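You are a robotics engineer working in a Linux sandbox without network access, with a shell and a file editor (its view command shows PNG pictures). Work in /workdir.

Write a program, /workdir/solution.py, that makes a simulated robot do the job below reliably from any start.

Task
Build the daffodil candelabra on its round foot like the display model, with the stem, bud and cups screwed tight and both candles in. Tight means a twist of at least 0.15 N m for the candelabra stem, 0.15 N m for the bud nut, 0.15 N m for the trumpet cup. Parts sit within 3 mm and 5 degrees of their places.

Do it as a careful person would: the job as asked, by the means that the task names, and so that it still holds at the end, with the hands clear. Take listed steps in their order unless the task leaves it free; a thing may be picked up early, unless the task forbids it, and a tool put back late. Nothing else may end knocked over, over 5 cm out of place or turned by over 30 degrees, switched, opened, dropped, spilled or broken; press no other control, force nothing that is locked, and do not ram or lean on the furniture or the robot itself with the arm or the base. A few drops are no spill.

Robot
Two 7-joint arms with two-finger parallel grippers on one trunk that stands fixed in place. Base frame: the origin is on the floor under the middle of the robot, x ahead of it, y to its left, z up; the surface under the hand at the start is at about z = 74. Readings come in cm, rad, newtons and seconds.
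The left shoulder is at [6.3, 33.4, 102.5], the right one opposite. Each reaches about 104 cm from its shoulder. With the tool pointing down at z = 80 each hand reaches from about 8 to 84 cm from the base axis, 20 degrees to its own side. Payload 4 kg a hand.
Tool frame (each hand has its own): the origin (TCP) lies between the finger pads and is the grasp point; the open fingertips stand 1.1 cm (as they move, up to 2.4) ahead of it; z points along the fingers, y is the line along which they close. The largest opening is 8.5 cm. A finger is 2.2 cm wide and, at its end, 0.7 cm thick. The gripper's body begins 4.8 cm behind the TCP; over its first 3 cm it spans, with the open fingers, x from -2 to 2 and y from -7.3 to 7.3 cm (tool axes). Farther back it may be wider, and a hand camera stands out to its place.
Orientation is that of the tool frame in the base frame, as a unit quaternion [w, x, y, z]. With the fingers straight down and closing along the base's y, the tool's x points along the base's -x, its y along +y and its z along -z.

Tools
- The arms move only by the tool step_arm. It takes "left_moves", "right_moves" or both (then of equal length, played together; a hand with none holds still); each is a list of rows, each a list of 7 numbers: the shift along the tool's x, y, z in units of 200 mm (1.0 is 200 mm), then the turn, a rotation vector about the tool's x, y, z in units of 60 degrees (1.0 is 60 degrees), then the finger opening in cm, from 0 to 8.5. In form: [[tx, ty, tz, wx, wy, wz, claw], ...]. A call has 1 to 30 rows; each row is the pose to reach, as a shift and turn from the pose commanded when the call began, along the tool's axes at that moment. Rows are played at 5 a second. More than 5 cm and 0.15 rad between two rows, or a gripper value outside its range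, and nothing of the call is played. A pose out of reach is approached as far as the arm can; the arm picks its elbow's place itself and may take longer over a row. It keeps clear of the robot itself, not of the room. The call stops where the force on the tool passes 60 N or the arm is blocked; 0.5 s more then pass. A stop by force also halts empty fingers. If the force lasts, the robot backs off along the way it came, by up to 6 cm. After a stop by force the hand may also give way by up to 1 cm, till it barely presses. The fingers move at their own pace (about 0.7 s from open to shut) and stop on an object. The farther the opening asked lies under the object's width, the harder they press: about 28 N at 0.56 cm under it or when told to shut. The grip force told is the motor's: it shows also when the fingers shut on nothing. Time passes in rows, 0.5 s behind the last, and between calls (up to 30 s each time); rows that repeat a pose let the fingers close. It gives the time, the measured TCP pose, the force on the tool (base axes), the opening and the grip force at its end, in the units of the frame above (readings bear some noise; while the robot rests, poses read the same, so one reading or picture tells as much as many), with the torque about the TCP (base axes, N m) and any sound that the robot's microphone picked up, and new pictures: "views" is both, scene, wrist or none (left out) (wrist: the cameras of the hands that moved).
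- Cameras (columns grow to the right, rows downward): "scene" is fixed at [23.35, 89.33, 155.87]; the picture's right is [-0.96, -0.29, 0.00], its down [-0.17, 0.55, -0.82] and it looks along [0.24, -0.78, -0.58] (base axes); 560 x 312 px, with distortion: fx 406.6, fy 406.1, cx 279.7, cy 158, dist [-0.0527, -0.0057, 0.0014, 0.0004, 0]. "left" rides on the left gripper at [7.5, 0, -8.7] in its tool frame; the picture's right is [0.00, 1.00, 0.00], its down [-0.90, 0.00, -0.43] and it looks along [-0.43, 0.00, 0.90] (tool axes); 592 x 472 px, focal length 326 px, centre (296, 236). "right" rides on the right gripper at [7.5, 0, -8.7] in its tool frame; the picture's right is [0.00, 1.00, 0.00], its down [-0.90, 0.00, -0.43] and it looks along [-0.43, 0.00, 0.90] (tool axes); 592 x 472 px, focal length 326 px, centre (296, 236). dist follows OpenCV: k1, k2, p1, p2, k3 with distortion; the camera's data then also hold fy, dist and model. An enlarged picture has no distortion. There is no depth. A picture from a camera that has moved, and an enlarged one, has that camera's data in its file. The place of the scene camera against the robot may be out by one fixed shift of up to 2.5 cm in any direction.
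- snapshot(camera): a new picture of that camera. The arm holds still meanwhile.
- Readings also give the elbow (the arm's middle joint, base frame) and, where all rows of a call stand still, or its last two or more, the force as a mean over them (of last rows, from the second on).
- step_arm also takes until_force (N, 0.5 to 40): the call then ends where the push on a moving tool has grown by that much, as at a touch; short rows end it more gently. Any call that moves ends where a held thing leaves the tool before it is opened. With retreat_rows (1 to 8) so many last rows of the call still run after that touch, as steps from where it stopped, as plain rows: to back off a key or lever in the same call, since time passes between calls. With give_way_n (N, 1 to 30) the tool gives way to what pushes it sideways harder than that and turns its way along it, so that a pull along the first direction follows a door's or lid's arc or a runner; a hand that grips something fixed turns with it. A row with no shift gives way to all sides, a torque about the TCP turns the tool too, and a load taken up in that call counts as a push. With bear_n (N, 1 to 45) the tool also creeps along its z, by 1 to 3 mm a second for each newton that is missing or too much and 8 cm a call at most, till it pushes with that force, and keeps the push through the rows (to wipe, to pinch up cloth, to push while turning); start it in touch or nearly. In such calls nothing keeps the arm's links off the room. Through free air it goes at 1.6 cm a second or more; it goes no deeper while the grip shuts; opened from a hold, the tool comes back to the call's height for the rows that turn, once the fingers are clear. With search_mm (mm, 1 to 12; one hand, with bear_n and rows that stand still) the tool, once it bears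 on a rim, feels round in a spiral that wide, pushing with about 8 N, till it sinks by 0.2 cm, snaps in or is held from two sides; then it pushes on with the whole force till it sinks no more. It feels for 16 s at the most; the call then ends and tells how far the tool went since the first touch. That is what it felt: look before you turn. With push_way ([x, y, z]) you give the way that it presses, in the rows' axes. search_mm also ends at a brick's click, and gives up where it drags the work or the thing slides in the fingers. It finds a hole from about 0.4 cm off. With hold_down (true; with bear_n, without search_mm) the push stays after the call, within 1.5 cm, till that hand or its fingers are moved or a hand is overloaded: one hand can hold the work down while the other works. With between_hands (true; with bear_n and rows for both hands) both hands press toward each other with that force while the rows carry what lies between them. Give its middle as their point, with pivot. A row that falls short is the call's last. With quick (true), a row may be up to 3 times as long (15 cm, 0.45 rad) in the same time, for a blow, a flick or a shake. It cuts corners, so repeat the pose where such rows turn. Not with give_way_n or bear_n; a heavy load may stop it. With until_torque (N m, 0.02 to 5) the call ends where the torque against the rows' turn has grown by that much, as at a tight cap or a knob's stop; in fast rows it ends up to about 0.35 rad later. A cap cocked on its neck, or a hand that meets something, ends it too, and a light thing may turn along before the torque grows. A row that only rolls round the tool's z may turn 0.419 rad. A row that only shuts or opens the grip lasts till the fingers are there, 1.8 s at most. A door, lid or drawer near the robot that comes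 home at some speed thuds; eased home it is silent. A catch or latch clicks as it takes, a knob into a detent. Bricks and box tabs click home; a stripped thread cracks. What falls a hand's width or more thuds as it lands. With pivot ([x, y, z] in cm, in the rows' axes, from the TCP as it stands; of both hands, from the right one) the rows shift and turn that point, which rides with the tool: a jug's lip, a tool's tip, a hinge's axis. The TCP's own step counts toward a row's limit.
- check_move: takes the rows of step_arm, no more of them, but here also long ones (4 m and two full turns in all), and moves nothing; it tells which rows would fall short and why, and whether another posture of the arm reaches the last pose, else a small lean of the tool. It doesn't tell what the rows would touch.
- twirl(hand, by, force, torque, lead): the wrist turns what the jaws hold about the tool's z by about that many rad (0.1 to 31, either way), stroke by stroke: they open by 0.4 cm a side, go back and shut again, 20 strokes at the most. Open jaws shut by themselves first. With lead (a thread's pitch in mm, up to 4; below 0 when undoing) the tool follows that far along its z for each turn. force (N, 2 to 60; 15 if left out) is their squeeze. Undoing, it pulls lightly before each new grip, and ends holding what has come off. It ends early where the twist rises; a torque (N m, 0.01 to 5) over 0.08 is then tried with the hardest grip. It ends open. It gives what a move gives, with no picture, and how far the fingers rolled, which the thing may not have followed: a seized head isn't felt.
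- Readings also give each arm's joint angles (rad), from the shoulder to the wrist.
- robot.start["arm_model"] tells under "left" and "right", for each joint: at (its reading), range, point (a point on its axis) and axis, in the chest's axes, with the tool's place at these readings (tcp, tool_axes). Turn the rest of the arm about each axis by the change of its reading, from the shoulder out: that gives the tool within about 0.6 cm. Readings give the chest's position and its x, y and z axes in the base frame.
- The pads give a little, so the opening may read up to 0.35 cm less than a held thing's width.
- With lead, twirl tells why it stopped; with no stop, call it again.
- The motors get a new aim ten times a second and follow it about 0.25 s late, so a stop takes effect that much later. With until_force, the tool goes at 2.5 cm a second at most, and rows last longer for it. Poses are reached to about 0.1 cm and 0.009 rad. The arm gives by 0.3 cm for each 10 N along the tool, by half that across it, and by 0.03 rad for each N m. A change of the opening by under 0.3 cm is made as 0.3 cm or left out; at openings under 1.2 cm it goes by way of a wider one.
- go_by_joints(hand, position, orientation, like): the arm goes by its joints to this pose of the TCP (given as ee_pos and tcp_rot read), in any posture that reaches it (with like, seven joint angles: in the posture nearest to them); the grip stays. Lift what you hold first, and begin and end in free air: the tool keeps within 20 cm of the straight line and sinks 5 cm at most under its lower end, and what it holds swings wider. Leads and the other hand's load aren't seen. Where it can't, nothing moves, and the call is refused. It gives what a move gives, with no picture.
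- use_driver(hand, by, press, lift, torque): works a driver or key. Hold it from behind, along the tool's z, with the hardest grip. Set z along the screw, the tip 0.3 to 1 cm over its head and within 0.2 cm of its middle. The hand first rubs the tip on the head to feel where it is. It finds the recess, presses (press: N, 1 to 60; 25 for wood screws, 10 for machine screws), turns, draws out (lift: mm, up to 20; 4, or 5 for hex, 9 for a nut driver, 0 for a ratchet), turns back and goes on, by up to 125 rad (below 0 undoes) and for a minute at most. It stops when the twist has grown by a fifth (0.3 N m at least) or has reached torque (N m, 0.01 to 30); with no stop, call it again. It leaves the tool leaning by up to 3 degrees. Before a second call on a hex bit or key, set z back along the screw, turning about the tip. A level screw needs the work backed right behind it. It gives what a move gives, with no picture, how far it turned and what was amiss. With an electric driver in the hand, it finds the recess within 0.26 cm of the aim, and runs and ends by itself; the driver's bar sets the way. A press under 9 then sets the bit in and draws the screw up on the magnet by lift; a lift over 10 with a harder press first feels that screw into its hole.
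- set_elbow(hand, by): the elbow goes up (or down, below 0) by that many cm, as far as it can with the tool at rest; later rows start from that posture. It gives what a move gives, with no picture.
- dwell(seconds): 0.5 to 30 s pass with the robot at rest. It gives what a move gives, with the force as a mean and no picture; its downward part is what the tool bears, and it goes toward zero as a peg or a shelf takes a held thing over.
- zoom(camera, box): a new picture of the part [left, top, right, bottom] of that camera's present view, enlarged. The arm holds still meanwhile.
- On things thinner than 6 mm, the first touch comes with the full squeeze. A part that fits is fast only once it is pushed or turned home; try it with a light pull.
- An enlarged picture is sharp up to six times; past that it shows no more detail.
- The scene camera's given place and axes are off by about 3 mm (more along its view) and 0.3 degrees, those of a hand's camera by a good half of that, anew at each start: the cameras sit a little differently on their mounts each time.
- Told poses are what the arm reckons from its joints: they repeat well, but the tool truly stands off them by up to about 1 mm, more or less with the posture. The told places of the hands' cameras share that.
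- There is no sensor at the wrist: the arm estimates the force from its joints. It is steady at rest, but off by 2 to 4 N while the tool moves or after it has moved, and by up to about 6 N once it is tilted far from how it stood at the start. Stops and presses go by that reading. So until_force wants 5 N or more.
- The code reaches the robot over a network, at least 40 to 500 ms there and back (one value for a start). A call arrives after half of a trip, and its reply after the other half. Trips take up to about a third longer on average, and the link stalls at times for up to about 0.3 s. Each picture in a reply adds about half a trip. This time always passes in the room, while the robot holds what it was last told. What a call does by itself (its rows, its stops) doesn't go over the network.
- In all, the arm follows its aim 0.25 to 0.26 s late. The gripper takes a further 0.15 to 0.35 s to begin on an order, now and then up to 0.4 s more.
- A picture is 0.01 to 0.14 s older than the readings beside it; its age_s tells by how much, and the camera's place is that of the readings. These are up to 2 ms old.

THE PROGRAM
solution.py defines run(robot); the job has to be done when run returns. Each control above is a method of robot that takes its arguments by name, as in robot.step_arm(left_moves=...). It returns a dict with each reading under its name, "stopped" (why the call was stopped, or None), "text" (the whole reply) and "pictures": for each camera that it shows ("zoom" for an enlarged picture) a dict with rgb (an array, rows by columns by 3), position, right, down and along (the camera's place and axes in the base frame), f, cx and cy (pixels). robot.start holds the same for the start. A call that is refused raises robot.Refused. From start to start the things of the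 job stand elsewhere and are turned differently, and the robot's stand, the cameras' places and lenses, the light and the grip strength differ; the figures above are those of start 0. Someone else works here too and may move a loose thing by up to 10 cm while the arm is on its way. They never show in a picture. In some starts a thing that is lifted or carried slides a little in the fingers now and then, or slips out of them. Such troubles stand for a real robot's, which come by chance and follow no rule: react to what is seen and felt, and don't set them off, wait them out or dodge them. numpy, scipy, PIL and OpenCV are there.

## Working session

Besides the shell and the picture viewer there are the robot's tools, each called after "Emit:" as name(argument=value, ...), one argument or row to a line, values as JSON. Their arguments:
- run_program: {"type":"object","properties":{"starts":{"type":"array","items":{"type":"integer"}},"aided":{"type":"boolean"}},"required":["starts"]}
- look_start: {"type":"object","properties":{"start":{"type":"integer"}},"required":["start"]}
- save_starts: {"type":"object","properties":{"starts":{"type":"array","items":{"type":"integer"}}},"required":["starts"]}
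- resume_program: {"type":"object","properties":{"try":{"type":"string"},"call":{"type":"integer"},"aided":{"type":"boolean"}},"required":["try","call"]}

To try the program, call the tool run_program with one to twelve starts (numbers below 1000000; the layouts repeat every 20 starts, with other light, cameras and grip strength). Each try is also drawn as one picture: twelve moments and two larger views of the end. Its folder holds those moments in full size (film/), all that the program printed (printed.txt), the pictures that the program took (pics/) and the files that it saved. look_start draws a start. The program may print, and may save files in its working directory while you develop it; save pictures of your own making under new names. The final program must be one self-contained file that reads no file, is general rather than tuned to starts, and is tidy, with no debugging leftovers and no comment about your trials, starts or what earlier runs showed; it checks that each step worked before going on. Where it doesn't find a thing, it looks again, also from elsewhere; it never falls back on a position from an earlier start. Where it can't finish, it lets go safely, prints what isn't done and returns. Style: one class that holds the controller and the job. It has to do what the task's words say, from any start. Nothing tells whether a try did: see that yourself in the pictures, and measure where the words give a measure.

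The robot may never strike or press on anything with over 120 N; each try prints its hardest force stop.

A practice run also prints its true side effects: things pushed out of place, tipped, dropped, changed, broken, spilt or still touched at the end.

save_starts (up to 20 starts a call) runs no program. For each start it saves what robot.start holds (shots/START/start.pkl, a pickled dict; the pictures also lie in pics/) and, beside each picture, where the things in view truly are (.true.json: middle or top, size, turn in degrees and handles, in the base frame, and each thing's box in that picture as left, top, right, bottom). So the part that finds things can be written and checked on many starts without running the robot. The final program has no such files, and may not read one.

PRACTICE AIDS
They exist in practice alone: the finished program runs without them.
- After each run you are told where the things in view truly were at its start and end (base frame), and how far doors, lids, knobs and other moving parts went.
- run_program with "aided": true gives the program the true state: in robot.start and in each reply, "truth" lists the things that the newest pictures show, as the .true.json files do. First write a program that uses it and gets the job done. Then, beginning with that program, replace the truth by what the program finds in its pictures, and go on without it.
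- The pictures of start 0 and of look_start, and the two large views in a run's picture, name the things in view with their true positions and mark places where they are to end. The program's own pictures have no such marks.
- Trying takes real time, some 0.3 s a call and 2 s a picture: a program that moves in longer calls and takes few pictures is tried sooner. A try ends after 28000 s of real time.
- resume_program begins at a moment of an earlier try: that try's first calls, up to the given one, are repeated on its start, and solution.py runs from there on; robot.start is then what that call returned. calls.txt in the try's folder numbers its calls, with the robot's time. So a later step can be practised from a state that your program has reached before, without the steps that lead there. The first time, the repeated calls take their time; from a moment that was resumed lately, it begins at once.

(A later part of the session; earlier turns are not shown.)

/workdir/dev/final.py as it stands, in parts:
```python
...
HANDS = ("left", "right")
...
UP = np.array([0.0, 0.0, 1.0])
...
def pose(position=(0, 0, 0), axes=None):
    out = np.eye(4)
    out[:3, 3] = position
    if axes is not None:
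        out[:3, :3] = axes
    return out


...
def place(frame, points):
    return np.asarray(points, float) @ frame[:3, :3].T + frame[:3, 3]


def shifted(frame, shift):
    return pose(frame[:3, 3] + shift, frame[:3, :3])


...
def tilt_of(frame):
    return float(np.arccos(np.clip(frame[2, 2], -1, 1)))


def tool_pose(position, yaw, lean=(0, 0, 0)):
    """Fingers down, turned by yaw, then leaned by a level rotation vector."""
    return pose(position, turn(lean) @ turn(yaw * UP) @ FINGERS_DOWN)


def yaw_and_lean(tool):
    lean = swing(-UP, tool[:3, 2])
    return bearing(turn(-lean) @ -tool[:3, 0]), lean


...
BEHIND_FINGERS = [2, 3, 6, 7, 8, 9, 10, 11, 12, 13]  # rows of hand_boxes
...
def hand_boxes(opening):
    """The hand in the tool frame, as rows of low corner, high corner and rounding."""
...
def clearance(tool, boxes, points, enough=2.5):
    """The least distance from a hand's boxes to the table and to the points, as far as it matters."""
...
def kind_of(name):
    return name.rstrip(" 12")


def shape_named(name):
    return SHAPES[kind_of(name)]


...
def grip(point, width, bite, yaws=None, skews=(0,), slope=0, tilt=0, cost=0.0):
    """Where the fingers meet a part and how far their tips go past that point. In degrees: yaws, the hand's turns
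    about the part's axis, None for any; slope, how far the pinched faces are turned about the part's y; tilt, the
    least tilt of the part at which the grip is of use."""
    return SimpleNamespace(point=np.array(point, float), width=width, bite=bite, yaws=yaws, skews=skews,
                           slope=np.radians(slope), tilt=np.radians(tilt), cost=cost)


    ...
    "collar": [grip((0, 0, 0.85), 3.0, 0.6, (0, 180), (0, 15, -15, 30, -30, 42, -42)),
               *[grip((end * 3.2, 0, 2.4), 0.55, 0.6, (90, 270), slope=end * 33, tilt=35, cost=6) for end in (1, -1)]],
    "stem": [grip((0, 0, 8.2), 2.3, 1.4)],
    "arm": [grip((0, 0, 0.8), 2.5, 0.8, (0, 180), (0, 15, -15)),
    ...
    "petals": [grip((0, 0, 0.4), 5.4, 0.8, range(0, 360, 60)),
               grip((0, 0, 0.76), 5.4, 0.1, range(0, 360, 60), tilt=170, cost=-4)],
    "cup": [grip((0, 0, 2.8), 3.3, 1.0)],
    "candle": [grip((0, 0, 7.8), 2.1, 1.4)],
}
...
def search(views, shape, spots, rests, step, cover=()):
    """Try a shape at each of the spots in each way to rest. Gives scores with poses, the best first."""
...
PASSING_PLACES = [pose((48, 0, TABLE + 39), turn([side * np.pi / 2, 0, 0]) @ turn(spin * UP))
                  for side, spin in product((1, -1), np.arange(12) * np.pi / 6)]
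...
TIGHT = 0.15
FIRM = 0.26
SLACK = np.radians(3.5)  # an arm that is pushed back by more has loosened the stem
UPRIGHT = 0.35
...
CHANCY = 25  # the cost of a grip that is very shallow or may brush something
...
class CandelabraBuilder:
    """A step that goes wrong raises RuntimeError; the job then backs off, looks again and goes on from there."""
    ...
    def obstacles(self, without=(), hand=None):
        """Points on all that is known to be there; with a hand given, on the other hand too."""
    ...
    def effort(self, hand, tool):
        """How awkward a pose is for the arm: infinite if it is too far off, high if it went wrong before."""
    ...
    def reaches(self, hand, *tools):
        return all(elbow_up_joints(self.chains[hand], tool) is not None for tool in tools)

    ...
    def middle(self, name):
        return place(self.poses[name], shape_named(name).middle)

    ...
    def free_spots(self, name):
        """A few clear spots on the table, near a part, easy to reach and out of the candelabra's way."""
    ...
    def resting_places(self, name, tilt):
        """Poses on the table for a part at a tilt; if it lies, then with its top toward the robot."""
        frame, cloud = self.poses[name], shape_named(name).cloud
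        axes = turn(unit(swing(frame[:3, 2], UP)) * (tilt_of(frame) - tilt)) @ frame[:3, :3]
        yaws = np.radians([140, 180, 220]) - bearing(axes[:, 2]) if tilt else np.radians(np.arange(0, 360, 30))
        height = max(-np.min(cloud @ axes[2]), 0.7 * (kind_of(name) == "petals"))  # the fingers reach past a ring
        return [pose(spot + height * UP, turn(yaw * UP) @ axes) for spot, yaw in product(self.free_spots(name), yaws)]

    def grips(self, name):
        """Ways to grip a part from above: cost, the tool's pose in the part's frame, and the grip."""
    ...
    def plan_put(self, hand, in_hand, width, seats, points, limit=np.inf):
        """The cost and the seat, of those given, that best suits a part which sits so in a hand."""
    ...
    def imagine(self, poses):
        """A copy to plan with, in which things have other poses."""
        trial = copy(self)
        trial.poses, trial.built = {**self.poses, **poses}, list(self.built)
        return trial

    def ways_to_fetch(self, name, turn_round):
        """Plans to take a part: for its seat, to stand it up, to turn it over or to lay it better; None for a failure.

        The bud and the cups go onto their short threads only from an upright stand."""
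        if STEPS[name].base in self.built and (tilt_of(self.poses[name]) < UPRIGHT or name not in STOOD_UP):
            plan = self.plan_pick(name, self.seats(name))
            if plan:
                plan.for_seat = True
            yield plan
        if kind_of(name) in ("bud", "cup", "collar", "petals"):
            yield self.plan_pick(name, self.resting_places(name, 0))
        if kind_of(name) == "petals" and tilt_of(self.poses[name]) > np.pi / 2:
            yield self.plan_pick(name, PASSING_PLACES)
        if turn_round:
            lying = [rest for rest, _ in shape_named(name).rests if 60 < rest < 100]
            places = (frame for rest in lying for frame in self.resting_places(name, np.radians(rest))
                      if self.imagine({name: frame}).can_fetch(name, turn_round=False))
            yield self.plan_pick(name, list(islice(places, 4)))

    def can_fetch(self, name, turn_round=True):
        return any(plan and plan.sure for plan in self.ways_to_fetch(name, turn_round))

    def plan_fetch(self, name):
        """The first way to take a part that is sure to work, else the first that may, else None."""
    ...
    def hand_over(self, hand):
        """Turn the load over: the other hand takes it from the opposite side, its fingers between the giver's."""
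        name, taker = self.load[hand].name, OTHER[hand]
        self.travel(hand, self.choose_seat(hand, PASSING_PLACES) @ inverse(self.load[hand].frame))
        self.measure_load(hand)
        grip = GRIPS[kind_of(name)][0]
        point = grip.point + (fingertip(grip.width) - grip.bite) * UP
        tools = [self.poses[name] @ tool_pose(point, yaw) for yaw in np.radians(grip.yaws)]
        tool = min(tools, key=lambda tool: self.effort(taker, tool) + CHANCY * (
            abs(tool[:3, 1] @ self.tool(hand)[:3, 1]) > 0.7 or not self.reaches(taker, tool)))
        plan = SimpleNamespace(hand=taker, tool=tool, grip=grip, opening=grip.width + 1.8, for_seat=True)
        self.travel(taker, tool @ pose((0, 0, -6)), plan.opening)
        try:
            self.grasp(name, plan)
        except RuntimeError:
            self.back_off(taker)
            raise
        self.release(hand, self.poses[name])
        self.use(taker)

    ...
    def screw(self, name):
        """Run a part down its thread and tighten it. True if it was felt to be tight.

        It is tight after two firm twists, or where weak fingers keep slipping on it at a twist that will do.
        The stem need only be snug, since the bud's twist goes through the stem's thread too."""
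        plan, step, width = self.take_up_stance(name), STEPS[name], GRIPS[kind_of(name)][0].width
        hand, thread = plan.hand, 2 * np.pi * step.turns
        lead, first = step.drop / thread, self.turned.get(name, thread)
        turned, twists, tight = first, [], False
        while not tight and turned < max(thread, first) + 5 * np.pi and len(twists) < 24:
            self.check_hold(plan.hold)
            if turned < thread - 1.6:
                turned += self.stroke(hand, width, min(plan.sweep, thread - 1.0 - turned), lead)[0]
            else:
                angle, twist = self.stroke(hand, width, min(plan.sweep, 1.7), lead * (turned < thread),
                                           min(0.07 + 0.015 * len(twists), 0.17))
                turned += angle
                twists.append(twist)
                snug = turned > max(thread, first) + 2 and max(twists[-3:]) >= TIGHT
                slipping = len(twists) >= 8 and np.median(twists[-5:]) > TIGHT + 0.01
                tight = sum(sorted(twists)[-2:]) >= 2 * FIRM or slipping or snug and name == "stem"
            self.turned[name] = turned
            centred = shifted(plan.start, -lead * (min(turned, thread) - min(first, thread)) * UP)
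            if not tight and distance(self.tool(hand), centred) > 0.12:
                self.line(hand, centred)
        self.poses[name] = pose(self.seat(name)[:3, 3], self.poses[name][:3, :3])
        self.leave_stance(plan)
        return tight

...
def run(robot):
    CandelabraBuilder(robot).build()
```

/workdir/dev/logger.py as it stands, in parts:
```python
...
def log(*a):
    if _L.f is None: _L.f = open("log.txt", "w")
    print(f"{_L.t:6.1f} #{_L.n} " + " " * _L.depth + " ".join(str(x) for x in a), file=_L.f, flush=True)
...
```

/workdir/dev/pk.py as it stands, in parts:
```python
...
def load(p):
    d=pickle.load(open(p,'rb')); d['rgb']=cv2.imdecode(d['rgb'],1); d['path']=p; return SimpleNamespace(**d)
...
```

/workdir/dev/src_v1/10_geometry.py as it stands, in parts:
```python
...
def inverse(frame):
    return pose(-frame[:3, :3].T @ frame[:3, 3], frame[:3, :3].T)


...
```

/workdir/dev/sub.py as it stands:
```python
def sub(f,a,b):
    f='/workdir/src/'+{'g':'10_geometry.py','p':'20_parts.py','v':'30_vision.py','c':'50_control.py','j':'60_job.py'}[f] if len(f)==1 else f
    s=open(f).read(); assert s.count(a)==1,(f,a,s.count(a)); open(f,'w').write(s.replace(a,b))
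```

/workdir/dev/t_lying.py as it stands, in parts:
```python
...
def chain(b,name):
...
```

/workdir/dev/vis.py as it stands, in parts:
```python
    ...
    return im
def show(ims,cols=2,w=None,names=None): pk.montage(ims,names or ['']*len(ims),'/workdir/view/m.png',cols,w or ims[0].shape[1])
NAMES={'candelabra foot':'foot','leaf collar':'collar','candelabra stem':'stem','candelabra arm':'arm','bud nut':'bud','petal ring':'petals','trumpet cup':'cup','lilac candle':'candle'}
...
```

```bash
cd /workdir && cat dev/tight.py; cat > /tmp/tw.py <<'EOF'
import sys,re,subprocess,glob
runs=sorted(glob.glob('runs/02[127]_*'))
out=subprocess.run(['python','dev/tight.py',*runs],capture_output=True,text=True).stdout.split('\n')
rows=[]
for r,l in zip(runs,out):
    past={m[0].strip():int(m[1]) for m in re.findall(r'(stem|bud|cup \d): past +(-?\d+)/',l)}
    cur=None;tw={};g=None
    for line in open(r+'/log.txt'):
        m=re.search(r' screw (stem|bud|cup \d) v',line)
        if m: cur=m[1]; tw.setdefault(cur,[])
        m=re.search(r'stroke -> (-?\d+) twist (\S+) gentle True',line)
        if m: tw[cur].append(f"{m[1]}:{m[2]}")
        m=re.search(r'grip (\d+)',line)
        if m: g=m[1]
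    for k in tw:
        if k!='stem' and k in past: rows.append((past[k],r[-3:],g,k,' '.join(tw[k])))
for r in sorted(rows): print(*r)
EOF
python /tmp/tw.py | awk 'NR<=28 || NR>88'
```

```text
"""past-seat angles and drift from an aided run"""
import sys,glob,pickle,re,numpy as np
N={'foot':'candelabra foot','collar':'leaf collar','stem':'candelabra stem','arm':'candelabra arm','bud':'bud nut','cup':'trumpet cup'}
def get(tr,k,near=None):
    c=[t for t in tr if t['name']==N[k] and (near is None or np.linalg.norm(np.array(t['centre'][:2])-near[:2])<3.5)]
    return c[0] if c else None
for r in sys.argv[1:]:
    fs=sorted(glob.glob(r+'/v*.pkl')); V=[(f.split('/')[-1],pickle.load(open(f,'rb'))) for f in fs]; V=[(f,d) for f,d in V if d['truth']]
    out=[]
    for name,base in(('stem','foot'),('bud','stem'),('cup 1','arm'),('cup 2','arm')):
        k=name.split()[0]; idx=[i for i,(f,d) in enumerate(V) if f.endswith('screw_'+name.replace(' ','')+'.pkl')]
        if not idx: continue
        def rel(i,step):
            while 0<=i<len(V):
                d=V[i][1]; a=get(d['truth'],k,d['poses'][name][:3,3]); b=get(d['truth'],base); f=get(d['truth'],'foot'); m=get(d['truth'],'arm'); c=get(d['truth'],'collar')
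                if a and b and f and c and m or (a and b and f and k=='stem'): return a['yaw']-b['yaw'],np.array(f['centre'][:2]),f['yaw'],(m['yaw']-c['yaw']) if k!='stem' else 0
                i+=step
        a=rel(idx[0]-1,-1); b=rel(idx[-1]+1,1); e=rel(len(V)-1,-1)
        if not b: continue
        w=lambda x:(x+180)%360-180
        out.append(f"{name}: past {-w(b[0]-a[0]):3.0f}/{-w(e[0]-a[0]):3.0f} foot {np.linalg.norm(b[1]-a[1]):.1f},{w(b[2]-a[2]):3.0f} arm {w(b[3]-a[3]):3.0f}")
    print(r[-7:].rjust(8),' | '.join(out))
11 157 43 cup 1 66:-0.01 10:0.33 6:0.21
12 158 19 bud 87:0.15 8:0.14 15:0.18 11:0.20 8:0.17 14:0.19 11:0.11 15:0.11
13 119 22 bud 75:0.03 5:0.14 14:0.16 7:0.24 9:0.10 11:0.17 10:0.13 11:0.20
14 100 24 bud 77:0.03 9:0.24 23:0.07 7:0.17 10:0.25 11:0.18 11:0.27
14 107 24 bud 61:0.09 11:0.15 7:0.30 7:0.22
14 108 20 bud 80:0.20 7:0.14 7:0.09 7:0.07 10:0.11 16:0.07 9:0.03 11:0.08 11:0.20 12:0.16 11:0.06 10:0.20 11:0.16 12:0.08 10:0.12 15:0.11 11:0.15 10:0.26 16:0.07 18:0.15 11:0.28
14 108 20 cup 2 98:-0.16 27:0.26 6:0.17 8:0.29
14 128 24 bud 79:0.14 6:0.20 6:0.02 14:0.07 8:0.17 9:0.19 10:0.16 11:0.18
15 145 27 bud 68:0.20 7:0.21 7:0.17 9:0.06 9:0.20 10:0.22 12:0.14 13:0.22
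16 104 31 bud 55:0.00 8:0.23 7:0.30
16 109 22 cup 2 98:0.01 11:0.25 16:0.30
16 110 27 cup 1 98:0.39 15:0.32
16 111 25 bud 91:0.14 12:0.29 8:0.24
16 116 28 bud 66:0.09 9:0.21 6:0.11 8:0.06 10:0.29 9:0.21 10:0.20 12:0.09
16 128 24 cup 1 88:-0.04 23:0.32 23:0.28
16 133 21 bud 74:0.20 6:0.22 9:0.21 8:0.14 8:0.22 13:0.24 10:0.21 10:0.17
16 141 28 bud 20:-0.05 47:0.14 7:0.15 7:0.33 11:0.27
16 151 40 cup 1 87:0.29 5:0.17 7:0.03 15:0.29
17 101 36 cup 1 81:0.10 22:0.40 6:0.09 7:0.12
17 102 25 bud 66:-0.02 9:0.15 6:0.22 7:0.05 8:0.11 9:0.08 11:0.25 10:0.12 10:0.09 10:0.23 10:0.11 10:0.32
17 111 25 cup 1 87:0.23 17:0.29
17 118 22 bud 76:0.11 6:0.22 6:0.25 7:0.24 7:0.24 8:0.23 9:0.28
17 149 30 cup 2 77:0.21 5:0.40
18 100 24 cup 1 97:0.05 5:0.21 9:0.36
18 102 25 cup 1 100:0.10 13:0.22 13:0.40
18 102 25 cup 2 92:-0.02 6:0.18 7:0.45
18 110 27 bud 37:0.00 34:0.42 6:0.35
18 111 25 cup 2 83:0.25 9:0.21 12:0.28
22 141 28 cup 1 97:0.03 6:0.44 6:0.39
22 143 42 cup 2 78:0.26 5:0.41
22 157 43 bud 54:0.06 18:0.23 5:0.47
23 106 41 cup 1 70:0.14 21:0.36 5:0.34
23 110 27 cup 2 97:-0.01 9:0.15 7:0.36 8:0.33
23 112 39 cup 2 86:0.43 10:0.41
23 114 41 cup 1 87:0.20 7:0.31 9:0.31
23 143 42 cup 1 18:-0.01 30:0.00 23:0.01 11:0.23 7:0.40
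23 146 31 cup 2 87:0.31 16:0.51
24 101 36 cup 2 74:0.30 5:0.11 7:0.14 7:0.11 23:0.38
24 103 41 cup 1 97:0.01 9:0.36 10:0.44
24 105 40 cup 1 20:0.06 47:0.10 23:0.25 6:0.41
24 106 41 cup 2 66:0.14 10:0.29 5:0.42
24 113 36 cup 2 74:0.35 5:0.51
25 117 30 cup 1 97:0.06 6:0.37 5:0.41
27 140 36 cup 1 98:-0.01 7:0.18 12:0.15 24:0.28 8:0.09 31:0.45
```

```bash
cd /workdir && cat > /tmp/sl.py <<'EOF'
import re,glob
for r in sorted(glob.glob('runs/01[48]_*')+glob.glob('runs/02[127]_*')):
    L=open(r+'/log.txt').read().split('\n'); ev=[]
    for i,l in enumerate(L):
        if 'RAISED' in l and 'slipped' in l and 'slipped' not in L[i-1] :
            for m in L[i:]:
                x=re.search(r'match -> (\D+\d?) (\[.*?\]) y\S+ t(\S+)',m)
                if x and 'foot' not in x[1]: ev.append(f"{x[1]} t{float(x[3]):.0f}"); break
    print(r[5:],ev)
EOF
python /tmp/sl.py | grep -v "\[\]"; ls -d runs/01[48]_* runs/02[127]_* | wc -l
```

```text
014_start17 ['bud t105']
018_start10 ['cup 2 t84']
018_start17 ['bud t85', 'collar t0']
018_start8 ['bud t84']
021_start105 ['arm t0']
021_start108 ['collar t90', 'collar t113', 'collar t0']
021_start111 ['stem t0', 'cup 2 t0']
022_start114 ['bud t0']
022_start128 ['arm t0']
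022_start129 ['petals 2 t180']
027_start135 ['arm t90']
027_start141 ['bud t106', 'bud t85']
027_start142 ['bud t83']
027_start143 ['arm t90', 'arm t58']
027_start146 ['arm t90', 'petals 1 t0']
027_start151 ['stem t0']
60
```

```bash
cd /workdir && cat > /tmp/e1.py <<'EOF'
exec(open('/workdir/dev/sub.py').read())
sub('p','''               *[grip((end * 3.2, 0, 2.4), 0.55, 0.6, (90, 270), slope=end * 33, tilt=35, cost=6) for end in (1, -1)]],
    "stem": [grip((0, 0, 8.2), 2.3, 1.4)],''','''               *[grip((end * 3.2, 0, 2.4), 0.55, 0.6, (90, 270), slope=end * 33, tilt=35, cost=6) for end in (1, -1)],
               *[grip((end * 3.1, 0, 2.3), 1.8, 0.6, (0, 180), cost=14) for end in (1, -1)]],
    "stem": [grip((0, 0, 8.2), 2.3, 1.4), grip((0, 0, 4.4), 2.5, 1.0, tilt=35, cost=10),
             grip((0, 0, 0.7), 2.3, 1.0, tilt=35, cost=14)],''')
sub('p','''               grip((0, 0, 0.76), 5.4, 0.1, range(0, 360, 60), tilt=170, cost=-4)],''','''               grip((0, 0, 0.76), 5.4, 0.1, range(0, 360, 60), tilt=170, cost=-4),
               grip((0, 0, 0.5), 6.2, 0.4, range(30, 390, 60), cost=14)],''')
sub('p','''    "candle": [grip((0, 0, 7.8), 2.1, 1.4)],''','''    "candle": [grip((0, 0, 7.8), 2.1, 1.4), grip((0, 0, 5.0), 2.1, 1.0, tilt=35, cost=6),
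               grip((0, 0, 1.5), 2.1, 1.0, tilt=35, cost=14)],''')
sub('j','''        if kind_of(name) == "petals" and tilt_of(self.poses[name]) > np.pi / 2:''','''        if kind_of(name) in ("cup", "petals") and tilt_of(self.poses[name]) > np.pi - UPRIGHT:''')
sub('j','''        tools = [self.poses[name] @ tool_pose(point, yaw) for yaw in np.radians(grip.yaws)]
        tool = min(tools, key=lambda tool: self.effort(taker, tool) + CHANCY * (
            abs(tool[:3, 1] @ self.tool(hand)[:3, 1]) > 0.7 or not self.reaches(taker, tool)))''','''        tools = [self.poses[name] @ tool_pose(point, yaw) for yaw in np.radians(grip.yaws or range(0, 360, 15))]
        tool = min(tools, key=lambda tool: self.effort(taker, tool) + CHANCY * (
            abs(tool[:3, 1] @ self.tool(hand)[:3, 1]) + (not self.reaches(taker, tool))))''')
sub('j','''tight = sum(sorted(twists)[-2:]) >= 2 * FIRM or''','''tight = sum(sorted(twists)[-3:]) >= 3 * FIRM or''')
sub('j','''It is tight after two firm twists,''','''It is tight after three firm twists,''')
sub('c','FIRM = 0.26','FIRM = 0.25')
EOF
python /tmp/e1.py
cat > dev/redrop.py <<'EOF'
import sys,pickle,time,glob
exec(''.join(open(f).read() for f in sorted(glob.glob('/workdir/src/*.py'))))
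np.set_printoptions(precision=1,suppress=True)
for f in sys.argv[1:]:
    n,name,d=pickle.load(open(f,'rb'))
    b=CandelabraBuilder(SimpleNamespace(start=pickle.load(open(f'/workdir/shots/{n}/start.pkl','rb')))); vars(b).update(d)
    F=b.poses[name]; t=time.process_time(); chain=[]
    for k in range(4):
        p=b.plan_fetch(name)
        if p is None: chain.append('NONE'); break
        chain.append(('seat' if p.for_seat else 'pass' if p.seats is PASSING_PLACES else 'down')+('' if p.sure else '?')+str(p.grip.point))
        if chain[-1][0]!='d': break
        s=b.plan_put(p.hand,inverse(p.tool)@b.poses[name],p.grip.width,p.seats,b.obstacles([name]))[1]
        if s is None: chain.append('NOPUT'); break
        b.poses[name]=s
    print(f[5:],name,round(np.degrees(tilt_of(F))),F[:3,3],'foot',round(np.linalg.norm(place(F,shape_named(name).middle)[:2]-b.poses['foot'][:2,3]),1),' '.join(chain),f'{time.process_time()-t:.0f}s',flush=True)
EOF
ls /tmp/drop_1_*.pkl | OMP_NUM_THREADS=1 xargs -P2 -n 18 python dev/redrop.py | sort -k2
```

```text
drop_1_14.pkl candle 1 90 [50.  -6.2 75. ] foot 12.9 down[0.  0.  1.5] seat[0.  0.  7.8] 52s
drop_1_175.pkl candle 1 90 [55.5 -3.6 75. ] foot 11.3 NONE 30s
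drop_1_183.pkl candle 1 90 [59.3 -7.7 75. ] foot 8.7 seat?[0. 0. 5.] 19s
drop_1_101.pkl candle 1 90 [61.8 -2.7 75. ] foot 19.4 seat?[0. 0. 5.] 15s
drop_1_140.pkl candle 1 90 [62.7 -2.6 75. ] foot 11.9 NONE 15s
drop_1_293.pkl candle 2 90 [61.7 -7.7 75. ] foot 15.0 seat[0. 0. 5.] 2s
drop_1_346.pkl candle 2 90 [63.  -5.9 75. ] foot 9.9 NONE 32s
drop_1_271.pkl collar 113 [39.3 16.3 75.9] foot 18.3 NONE 5s
drop_1_259.pkl collar 113 [51.7  6.  75.9] foot 11.6 NONE 4s
drop_1_0.pkl cup 1 180 [ 32.8 -19.3  77.8] foot 20.5 pass[0.  0.  2.8] 26s
drop_1_6.pkl cup 1 180 [ 41.7 -15.5  79.2] foot 22.1 pass[0.  0.  2.8] 42s
drop_1_57.pkl cup 1 180 [44.2 -7.8 77.8] foot 12.5 pass[0.  0.  2.8] 16s
drop_1_94.pkl cup 1 180 [62.5 15.8 77.8] foot 23.3 pass[0.  0.  2.8] 13s
drop_1_71.pkl cup 1 180 [69.7  3.5 77.8] foot 24.7 pass[0.  0.  2.8] 15s
drop_1_95.pkl cup 2 180 [ 35.5 -19.5  79.2] foot 24.2 pass[0.  0.  2.8] 43s
drop_1_204.pkl cup 2 180 [ 60.8 -12.1  77.8] foot 12.1 pass?[0.  0.  2.8] 21s
drop_1_268.pkl cup 2 180 [ 66.6 -14.9  77.8] foot 18.5 pass[0.  0.  2.8] 13s
drop_1_287.pkl cup 2 180 [25.4 -6.9 77.8] foot 7.5 pass[0.  0.  2.8] 16s
drop_1_121.pkl cup 2 180 [41.5  2.3 77.8] foot 14.7 pass[0.  0.  2.8] 19s
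drop_1_253.pkl cup 2 180 [44.5 -3.8 77.8] foot 7.6 pass[0.  0.  2.8] 15s
drop_1_386.pkl cup 2 180 [50.3 -3.2 77.8] foot 16.7 pass[0.  0.  2.8] 36s
drop_1_258.pkl cup 2 180 [61.1  4.8 77.8] foot 17.1 pass[0.  0.  2.8] 15s
drop_1_272.pkl cup 2 180 [63.5  7.9 77.8] foot 8.2 pass[0.  0.  2.8] 16s
drop_1_103.pkl petals 1 0 [ 35.6 -19.3  75.4] foot 17.5 seat?[0.  0.  0.5] 7s
drop_1_123.pkl petals 1 0 [ 40.3 -21.2  75.4] foot 16.4 seat?[0.  0.  0.5] 7s
drop_1_212.pkl petals 1 0 [ 48.1 -10.   75.4] foot 24.0 seat?[0.  0.  0.5] 6s
drop_1_368.pkl petals 1 0 [ 66.9 -12.8  74. ] foot 11.5 NONE 7s
drop_1_263.pkl petals 1 0 [51.3 -3.9 74. ] foot 5.8 seat?[0.  0.  0.5] 9s
drop_1_145.pkl petals 1 180 [ 35.5 -12.6  74.6] foot 8.2 NONE 12s
drop_1_318.pkl petals 1 180 [ 37.4 -10.4  74.6] foot 10.7 NONE 12s
drop_1_371.pkl petals 1 180 [39.1 -8.5 74.6] foot 9.7 NONE 14s
drop_1_155.pkl petals 1 180 [54.5  0.4 74.6] foot 8.5 NONE 15s
drop_1_223.pkl petals 2 180 [30.  -2.  74.6] foot 3.2 NONE 14s
drop_1_44.pkl petals 2 180 [32.3 -7.8 74.6] foot 7.4 NONE 16s
drop_1_185.pkl petals 2 180 [50.7  0.9 74.6] foot 9.9 NONE 12s
drop_1_45.pkl stem 91 [35.6 33.8 76.7] foot 24.3 seat[0.  0.  4.4] 2s
```

```bash
cd /workdir && cat > dev/plotdrop.py <<'EOF'
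import sys,pickle,time,glob
exec(''.join(open(f).read() for f in sorted(glob.glob('/workdir/src/*.py'))))
ims=[]
for k in sys.argv[1:]:
    f=f'/tmp/drop_{k}.pkl'
    n,name,d=pickle.load(open(f,'rb'))
    b=CandelabraBuilder(SimpleNamespace(start=pickle.load(open(f'/workdir/shots/{n}/start.pkl','rb')))); vars(b).update(d)
    im=np.full((400,400,3),255,np.uint8); c=b.middle(name)
    pts=b.obstacles([name]); pts=pts[np.argsort(pts[:,2])]
    for P_,own in((pts,0),(place(b.poses[name],shape_named(name).cloud),1)):
        for p in P_:
            u=(int(200-(p[1]-c[1])*10),int(200-(p[0]-c[0])*10)); h=np.clip((p[2]-74)/20,0,1)
            cv2.circle(im,u,2,(0,0,255) if own else (int(255*h),int(200*(1-h)),0),-1)
    cv2.putText(im,f'{k} {name}',(5,15),0,.5,(0,0,0)); cv2.rectangle(im,(0,0),(399,399),(0,0,0)); ims.append(im)
while len(ims)%4: ims.append(ims[0]*0)
cv2.imwrite('/workdir/view/m.png',np.vstack([np.hstack(ims[i:i+4]) for i in range(0,len(ims),4)]))
EOF
python dev/plotdrop.py 1_175 1_140 1_346 1_271 1_259 1_368 1_145 1_318 1_371 1_155 1_44 1_185
```

```text
(no output)
```

View /workdir/view/m.png

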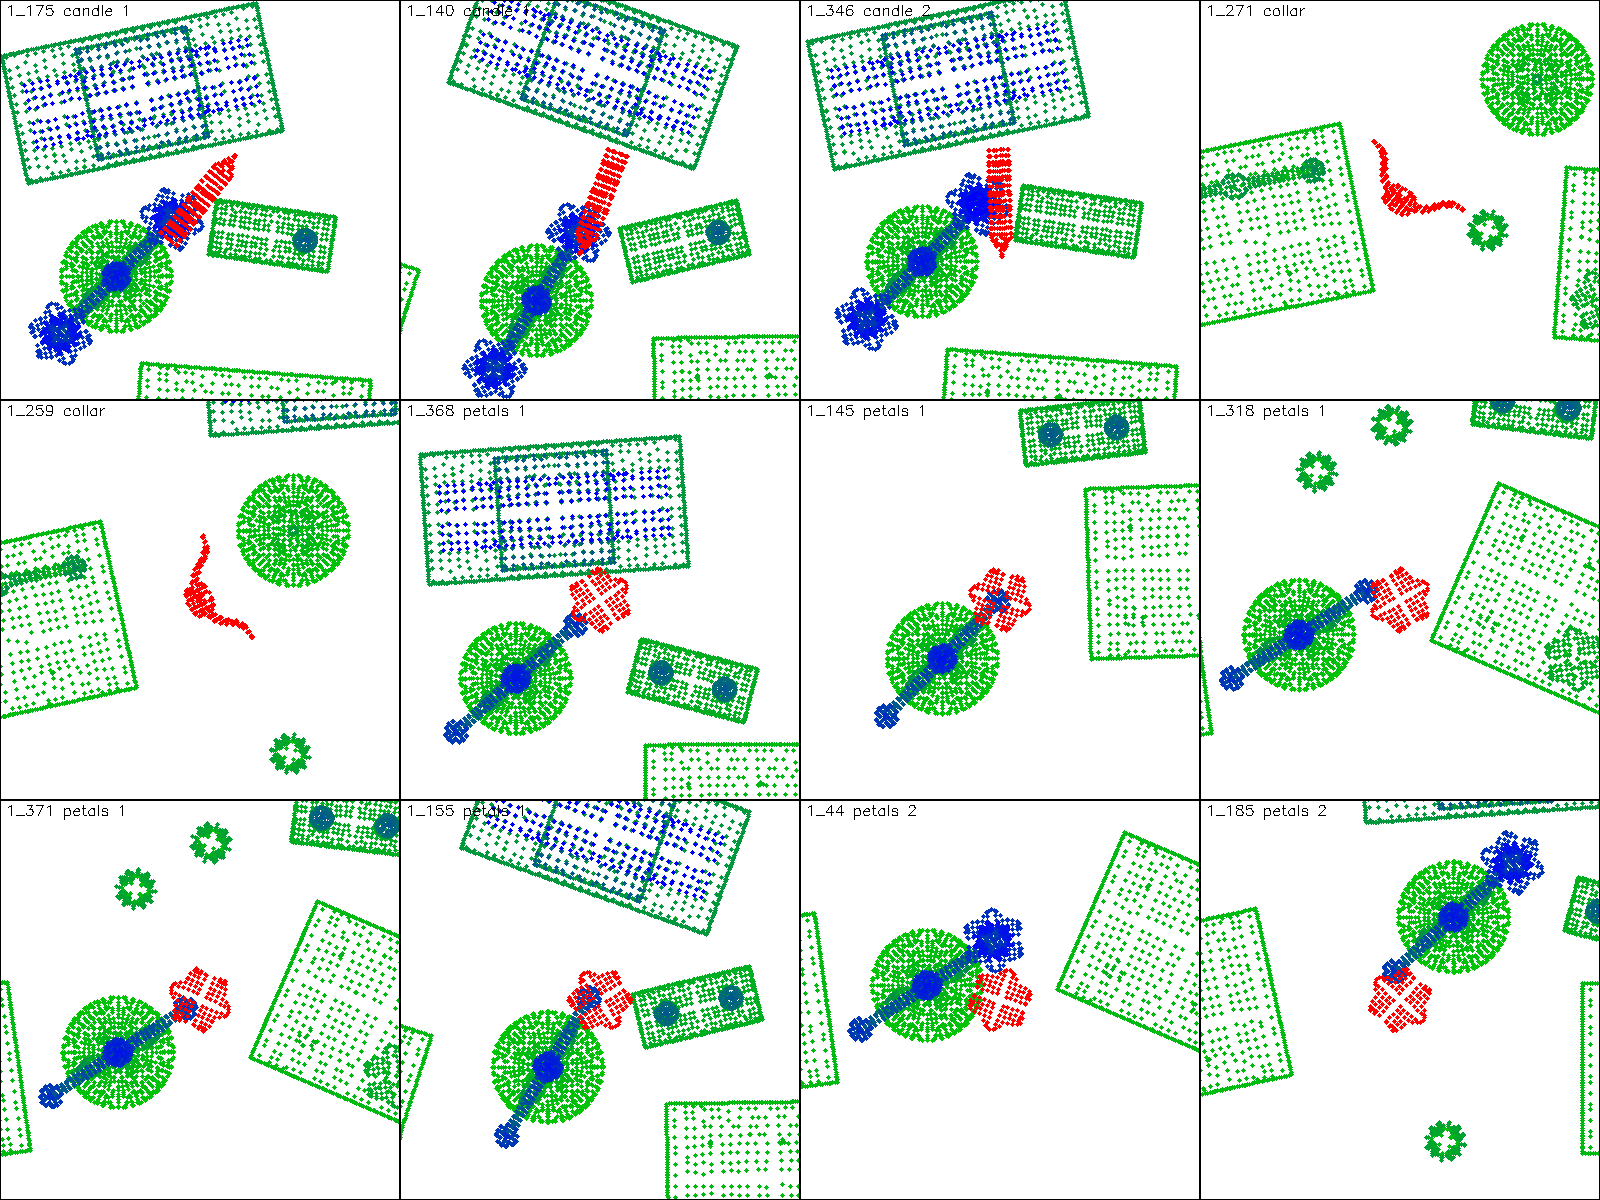

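```bash
cd /workdir && ls -d runs/02[3-6]*; for r in runs/026_*; do grep -E "match -> petals|plan_fetch|pick ->|hand_over|measure_load ->|step " $r/log.txt | cut -c1-200 | head -30; done; cat dev/t_flip.py
```

```text
runs/023_start115
runs/024_start119
runs/024_start129
runs/025_start107
runs/025_start128
runs/025_start129
runs/026_start129
 990.4 #628   plan_fetch -> petals 2 left [25.55 -7.25 76.57] y5 l23 for_seat True sure False w5.4 cpu3.9
1000.2 #634   match -> petals 2 [25.86 -7.18 74.75] y5 t179.9 ERR[ 0.06  0.02 -0.05] true [25.8, -7.2, 74.4] y-175.0 t180 cpu7.4
1000.2 #634  plan_fetch -> petals 2 left [25.86 -7.18 75.9 ] y65 l0 for_seat False sure False w5.4 cpu8.2
1020.1 #638   step left {'until_force': 10} [25.73 -7.2  75.85] y65 l0 F [0.0, 0.1, 0.9] tz 0.07 w 6.4   
1023.5 #640  pick -> w 5.39 grip 37.7 cpu0.2
1023.5 #640  hand_over petals 2 v6
1038.4 #650   measure_load -> [ 48.01   0.   112.99] y172 t91.7 inhand [-0.12 -0.01  2.01] ERR[ 0.08 -0.1  -0.02] true [47.9, -0.3, 113.0] y-8.0 t92 cpu0.1
1053.4 #659   step right {'until_force': 10} [ 47.77  -1.62 113.04] y-123 l92 F [2.7, -2.8, 1.1] tz 0.37 w 7.21   
1063.1 #665  hand_over -> w 5.35 cpu0.4
1077.0 #676   measure_load -> [25.56 -0.19 92.95] y-136 t0.4 inhand [-0.12  0.    1.22] ERR[0.06 0.01 0.15] true [25.5, -0.2, 93.2] y45.0 t0 cpu0.1
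1079.5 #678   measure_load -> [25.67  0.01 90.12] y-136 t0.4 inhand [-0.12  0.    1.21] ERR[0.07 0.01 0.12] true [25.6, 0.0, 90.4] y44.0 t1 cpu0.1
1084.3 #680   step right {'until_force': 6} [25.71  0.05 90.03] y-135 l0 F [0.4, -2.5, 2.5] tz 0.05 w 5.35   
1091.5 #691   plan_fetch -> cup 2 right [ 60.4  -20.    78.21] y-163 l0 for_seat True sure True w3.3 cpu0.2
1104.4 #697  plan_fetch -> cup 2 right [ 60.42 -20.01  78.21] y-166 l0 for_seat True sure True w3.3 cpu0.2
1110.2 #701   step right {'until_force': 10} [ 60.47 -20.02  78.21] y-166 l0 F [-1.0, -0.9, 0.2] tz 0.03 w 5.11   
1113.8 #703  pick -> w 3.29 grip 38.4 cpu0.2
1130.3 #714   measure_load -> [25.67 -0.22 92.99] y44 t0.2 inhand [-0.05 -0.    1.3 ] ERR[ 0.07 -0.01  0.09] true [25.6, -0.2, 94.8] y134.0 t0 cpu0.1
1132.8 #716   measure_load -> [25.59  0.1  90.16] y45 t0.2 inhand [-0.04 -0.    1.3 ] ERR[ 0.09 -0.    0.16] true [25.5, 0.1, 91.9] y135.0 t0 cpu0.2
1137.7 #719   step right {'until_force': 6} [25.62  0.03 93.33] y-123 l0 F [0.3, -1.8, 1.2] tz 0.0 w 3.29 stopped in row 9 (right hand): the force on the tool changed by as much as was asked; the comm
1159.0 #733   step right {'until_force': 10} [25.64 -0.12 93.24] y-41 l0 F [-0.7, -1.8, 0.8] tz -0.01 w 4.93   
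1175.7 #743    step left {'bear_n': 25, 'hold_down': True, 'push_way': [-0.8821494766769621, -0.00281249614974931, 0.47096113498246317]} [35.38  0.18 76.87] y50 l63 F [1.8, 6.2, 24.0] tz -0.33 w 6.65 
1180.0 #746    step right {} [25.58 -0.16 93.29] y-132 l1 F [0.5, -1.3, -0.4] tz -0.02 w 4.93 stopped in row 3 (left hand): the held thing left the tool; the commanded pose is now the measured one  
1251.6 #781    step right {'until_torque': 0.2} [25.35 -0.04 92.94] y-135 l1 F [0.8, -2.2, -0.2] tz -0.23 w 3.18 stopped in row 29 (right hand): the torque grew by the amount asked; the commanded pose
1258.4 #786    step right {'until_torque': 0.2} [25.62 -0.06 92.98] y-41 l0 F [0.5, -2.2, -0.7] tz -0.14 w 3.33 stopped in row 2 (right hand): the torque grew by the amount asked; the commanded pose i
1262.3 #790   step left {} [35.35  0.13 77.14] y50 l62 F [1.2, 0.2, -3.5] tz -0.31 w 6.16 stopped in row 1 (left hand): the held thing left the tool; the commanded pose is now the measured one  
1281.2 #805   plan_fetch -> candle 1 right [ 51.56 -19.37  83.53] y-161 l1 for_seat True sure True w2.1 cpu0.1
1294.3 #811  plan_fetch -> candle 1 right [ 51.58 -19.37  83.71] y-166 l0 for_seat True sure True w2.1 cpu0.1
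1299.6 #815   step right {'until_force': 10} [ 51.54 -19.4   83.71] y-166 l0 F [-0.5, -0.7, 0.6] tz 0.01 w 3.92   
1302.5 #817  pick -> w 2.03 grip 38.0 cpu0.1
1316.1 #828   measure_load -> [40.84 -4.75 96.05] y21 t1.2 inhand [0.11 0.01 0.92] ERR[0.1  0.04 0.25] true [40.8, -4.7, 100.8] y-50.0 t0 cpu0.1

def run(robot):
    try:
        b=_B(robot); b.take_stock(); name="petals 1"
        b.locate(name)
        plan=b.plan_pick(name,PASSING_PLACES); b.pick(name,plan); h=plan.hand
        # pass it on from the underside and lay it down upturned
        taker=OTHER[h]
        b.travel(h,b.choose_seat(h,PASSING_PLACES)@inverse(b.load[h].frame)); b.measure_load(h)
        g=GRIPS["petals"][1]; F=b.poses[name]
        tools=[F@pose(g.point-(fingertip(5.4)-0.15)*UP,turn(y*UP)) for y in np.radians(g.yaws)]
        tool=min(tools,key=lambda t:b.effort(taker,t)+25*(abs(t[:3,1]@b.tool(h)[:3,1])>.7 or not b.reaches(taker,t)))
        spots=b.free_spots(name)
        p=SimpleNamespace(hand=taker,tool=tool,grip=g,opening=7.2,for_seat=False,seats=[pose(s+1.2*UP,turn(y*UP)@turn([np.pi,0,0])) for s in spots for y in np.arange(12)*np.pi/6])
        b.travel(taker,tool@pose((0,0,-6)),7.2); b.grasp(name,p); b.release(h,b.poses[name]); b.use(taker)
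        b.set_down(taker); b.poses[name][2,3]=TABLE+.8
        b.park(taker)
        for k in range(5):
            try:
                b.locate(name); b.bring(name)
                if b.holder_of(name): break
            except RuntimeError as e: print(e); b.draw_back()
        h=b.holder_of(name); b.measure_load(h)
        b.let_go(); b.locate(name); print(P(b.poses[name]))
    except Exception:
        log(traceback.format_exc()); print("CRASH", traceback.format_exc()[-400:])
```

```bash
cd /workdir && cat > /tmp/d2.py <<'EOF'
import sys,pickle,time,glob
exec(''.join(open(f).read() for f in sorted(glob.glob('/workdir/src/*.py'))))
np.set_printoptions(precision=1,suppress=True)
def T(F):
    y, l = yaw_and_lean(F); return f"{F[:3,3]} y{np.degrees(y):.0f} l{np.degrees(np.linalg.norm(l)):.0f}"
for k in sys.argv[1:]:
    n,name,d=pickle.load(open(f'/tmp/drop_{k}.pkl','rb'))
    b=CandelabraBuilder(SimpleNamespace(start=pickle.load(open(f'/workdir/shots/{n}/start.pkl','rb')))); vars(b).update(d)
    frame,points=b.poses[name],b.obstacles([name]); own=place(frame,shape_named(name).cloud); rows=[]
    for cost,in_part,grip in b.grips(name):
        tool=frame@in_part
        for play in (1.8,1.0):
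            boxes=hand_boxes(grip.width+play)
            gap=min(clearance(tool@pose((0,0,-back)),boxes,points)+.1*back for back in (0,2,4.5))
            if gap>.5: break
        gap=min(gap,*[clearance(shifted(tool,l*UP),hand_boxes(grip.width),points) for l in (0,3.5)])
        o=clearance(tool,boxes[BEHIND_FINGERS],own)
        rc=[b.reaches(h,tool) for h in HANDS] if gap>-.15 else None
        if gap>-.15: rows.append((round(cost,1),round(gap,2),round(o,2),T(tool),grip.point,'inpart lean',round(np.degrees(np.arccos(-in_part[2,2]))),[round(b.effort(h,tool),1) for h in HANDS],rc))
    print(k,name,len(rows))
    for r in rows[:14]: print('  ',*r)
    print(b.free_spots(name))
    if name=='collar': print([b.imagine({name:f}).can_fetch(name,turn_round=False) for f in b.resting_places(name,np.pi/2)])
EOF
OMP_NUM_THREADS=1 python /tmp/d2.py 1_259 1_271 1_371
```

```text
1_259 collar 78
   11.6 -0.1 1.08 [50.   1.2 76.5] y-101 l56 [-3.2  0.   2.4] inpart lean 61 [inf, np.float64(0.2)] [False, True]
   11.8 -0.09 1.03 [50.1  1.5 76.7] y80 l46 [-3.2  0.   2.4] inpart lean 69 [np.float64(1.1), np.float64(0.4)] [False, True]
   11.8 -0.09 1.63 [50.1  1.5 76.7] y-100 l46 [-3.2  0.   2.4] inpart lean 69 [np.float64(1.7), np.float64(0.2)] [False, True]
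   12.0 -0.15 1.82 [55.6  4.9 76.8] y149 l23 [3.2 0.  2.4] inpart lean 90 [np.float64(0.5), np.float64(0.3)] [True, True]
   12.0 -0.15 1.82 [55.6  4.9 76.8] y-31 l23 [3.2 0.  2.4] inpart lean 90 [np.float64(2.5), np.float64(0.7)] [False, True]
   12.0 -0.15 1.82 [50.2  2.2 76.8] y83 l23 [-3.2  0.   2.4] inpart lean 90 [np.float64(0.3), np.float64(0.6)] [True, True]
   12.0 -0.15 1.82 [50.2  2.2 76.8] y-97 l23 [-3.2  0.   2.4] inpart lean 90 [np.float64(0.7), np.float64(0.2)] [True, True]
   12.0 -0.04 2.26 [55.9  4.7 76.9] y150 l34 [3.2 0.  2.4] inpart lean 80 [inf, np.float64(0.5)] [False, True]
   12.0 -0.04 2.26 [55.9  4.7 76.9] y-30 l34 [3.2 0.  2.4] inpart lean 80 [inf, np.float64(1.1)] [False, True]
   12.0 -0.04 2.26 [50.2  1.9 76.9] y82 l34 [-3.2  0.   2.4] inpart lean 80 [np.float64(0.7), np.float64(0.5)] [True, True]
   12.0 -0.04 2.26 [50.2  1.9 76.9] y-98 l34 [-3.2  0.   2.4] inpart lean 80 [np.float64(1.2), np.float64(0.2)] [True, True]
   12.2 -0.0 1.22 [55.5  5.  76.8] y147 l13 [3.2 0.  2.4] inpart lean 103 [0.0, np.float64(0.4)] [True, True]
   12.2 -0.0 1.22 [55.5  5.  76.8] y-33 l13 [3.2 0.  2.4] inpart lean 103 [2.1, np.float64(0.5)] [False, True]
   12.2 -0.0 1.22 [50.2  2.4 76.8] y85 l13 [-3.2  0.   2.4] inpart lean 103 [0.2, np.float64(0.8)] [True, True]
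[]
[]
1_271 collar 66
   12.0 -0.15 1.82 [43.3 17.1 76.8] y176 l23 [3.2 0.  2.4] inpart lean 90 [0.1, np.float64(0.8)] [True, True]
   12.0 -0.15 1.82 [43.3 17.1 76.8] y-4 l23 [3.2 0.  2.4] inpart lean 90 [1.5, np.float64(1.5)] [True, True]
   12.0 -0.15 1.82 [39.6 12.3 76.8] y110 l23 [-3.2  0.   2.4] inpart lean 90 [0.1, np.float64(0.8)] [True, True]
   12.0 -0.15 1.82 [39.6 12.3 76.8] y-70 l23 [-3.2  0.   2.4] inpart lean 90 [1.1, np.float64(0.7)] [True, True]
   12.0 -0.04 2.26 [39.8 12.  76.9] y108 l34 [-3.2  0.   2.4] inpart lean 80 [0.1, np.float64(0.8)] [True, True]
   12.0 -0.04 2.26 [39.8 12.  76.9] y-72 l34 [-3.2  0.   2.4] inpart lean 80 [1.2, np.float64(0.7)] [True, True]
   12.2 -0.0 1.22 [43.1 17.1 76.8] y174 l13 [3.2 0.  2.4] inpart lean 103 [0.1, np.float64(0.8)] [True, True]
   12.2 -0.0 1.22 [43.1 17.1 76.8] y-6 l13 [3.2 0.  2.4] inpart lean 103 [1.5, np.float64(1.3)] [True, True]
   12.2 -0.0 1.22 [39.6 12.4 76.8] y111 l13 [-3.2  0.   2.4] inpart lean 103 [0.1, np.float64(0.9)] [True, True]
   12.2 -0.0 1.22 [39.6 12.4 76.8] y-69 l13 [-3.2  0.   2.4] inpart lean 103 [1.0, np.float64(0.7)] [True, True]
   12.4 0.04 1.92 [43.2 17.  76.9] y176 l23 [3.2 0.  2.4] inpart lean 90 [0.1, np.float64(0.8)] [True, True]
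   12.4 0.04 1.92 [43.2 17.  76.9] y-4 l23 [3.2 0.  2.4] inpart lean 90 [1.5, np.float64(1.5)] [True, True]
   12.4 0.04 1.92 [39.6 12.4 76.9] y110 l23 [-3.2  0.   2.4] inpart lean 90 [0.1, np.float64(0.8)] [True, True]
   12.4 0.04 1.92 [39.6 12.4 76.9] y-70 l23 [-3.2  0.   2.4] inpart lean 90 [1.1, np.float64(0.7)] [True, True]
[]
[]
1_371 petals 1 0
[array([52., 12., 74.]), array([50., 20., 74.]), array([58.,  8., 74.]), array([58., 16., 74.]), array([ 46., -12.,  74.])]
```

```bash
cd /workdir && cat > /tmp/mv.py <<'EOF'
import re,glob
for r in sorted(glob.glob('runs/01[48]_*')+glob.glob('runs/02[127]_*')):
    L=open(r+'/log.txt').read().split('\n'); ev=[]; started=False; slipped=False; cur=''
    for i,l in enumerate(L):
        if '=====' in l: started=True; slipped=False; cur=l.split('= ')[-1]
        if 'slipped' in l: slipped=True
        x=re.search(r'spot -> (\D+\d?) (\[.*?\]|None)',l)
        if x and started and not slipped: ev.append(f"({cur}) {x[1]} {x[2]}")
    if ev: print(r[5:],ev)
EOF
python /tmp/mv.py; cat runs/02[127]_*/printed.txt | sort | uniq -c | sort -rn | head -40
```

```text
014_start1 ['(make_room foot) foot [42.93 12.57 73.98]']
014_start3 ['(install collar) collar [31.43 19.21 73.89]', '(install petals 2) petals 2 [ 35.34 -24.01  76.73]']
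014_start5 ['(install bud) bud [61.7  15.86 73.93]']
018_start13 ['(install bud) bud [ 34.35 -32.86  77.22]']
018_start18 ['(make_room foot) foot [40.91  9.77 74.02]']
018_start5 ['(install collar) collar None', '(install collar) collar None', '(install collar) collar None']
018_start9 ['(install stem) foot [33.1  -5.07 74.12]']
021_start102 ['(stand_up bud) bud None', '(stand_up bud) bud [ 38.77 -31.25  75.12]']
021_start106 ['(stand_up cup 1) cup 1 [ 40.15 -36.6   75.39]']
027_start141 ['(install cup 2) cup 2 [35.97 -2.5  74.  ]']
027_start142 ['(install collar) collar [69.57 17.11 73.95]']
027_start151 ['(stand_up cup 1) cup 1 [ 52.58 -10.16  74.05]']
     34 The candelabra is built.
     14 collar: there is no way to grip it
     13 petals 2: there is no way to grip it
      6 arm: it slipped out of the fingers
      4 bud: it slipped out of the fingers
      3 collar: the fingers missed it
      3 collar: it slipped out of the fingers
      2 stem: it slipped out of the fingers
      2 cup 1: the left arm has no way there
      2 bud: the other hand has no hold on the foot
      1 petals 2: it slipped out of the fingers
      1 petals 1: it slipped out of the fingers
      1 cup 2: it slipped out of the fingers
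      1 cup 2: it is no longer where it was
      1 collar: the left arm has no way there
      1 bud: the left arm was stopped
      1 bud: the fingers missed it
      1 Stopped: petals 2: there is no way to grip it
      1 Stopped: collar: there is no way to grip it
      1 Not done: petals 2, cup 2, candle 1, candle 2
      1 Not done: collar, stem, arm, bud, petals 1, cup 1, petals 2, cup 2, candle 1, candle 2
```

```bash
cd /workdir && grep -l "was stopped\|no hold" runs/02[127]_*/printed.txt; for r in $(grep -l "was stopped\|no hold" runs/02[127]_*/printed.txt); do grep -B4 -m1 "RAISED.*\(was stopped\|no hold\)" $(dirname $r)/log.txt | cut -c1-260; echo; done
```

```text
runs/021_start109/printed.txt
runs/022_start115/printed.txt
 722.7 #386   stroke -> 150 twist 0.06 gentle False holder [35.79  2.31 76.94] F[2.7, 9.1, 24.3] w4.88 cpu0.0
 732.0 #390   stroke -> 150 twist 0.04 gentle False holder [35.88  2.45 76.75] F[3.3, 11.2, 23.2] w4.92 cpu0.0
 741.4 #394   stroke -> 150 twist -0.02 gentle False holder [36.01  2.5  76.58] F[4.5, 11.3, 22.9] w4.88 cpu0.0
 750.6 #398   stroke -> 150 twist 0.17 gentle False holder [36.16  2.55 76.13] F[4.3, 11.6, 25.0] w4.88 cpu0.0
 751.7 #399  screw RAISED RuntimeError('the other hand has no hold on the foot')

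 102.3 #41   measure_load -> [55.98 -1.88 75.98] y-14 t0.5 inhand [0.5  0.   1.83] ERR[-0.02 -0.1  -0.02] true [56.0, -1.8, 78.1] y66.0 t1 cpu0.1
 107.2 #44   step left {'until_force': 6} [56.02 -0.18 76.25] y86 l65 F [0.5, -1.5, 7.3] tz -0.03 w 2.59   
 107.2 #44   release [55.88 -2.05 73.94] y-14 t0.2 off [-0.12 -0.05 -0.06]
 110.3 #46    step left {} [55.05  2.34 77.85] y84 l66 F [0.9, -1.9, 4.5] tz -0.18 w 3.84 stopped in row 4 (left hand): the arm was blocked (upper arm on something outside); the commanded pose is now the measured one  
 110.3 #46   release RAISED RuntimeError('the left arm was stopped')
```

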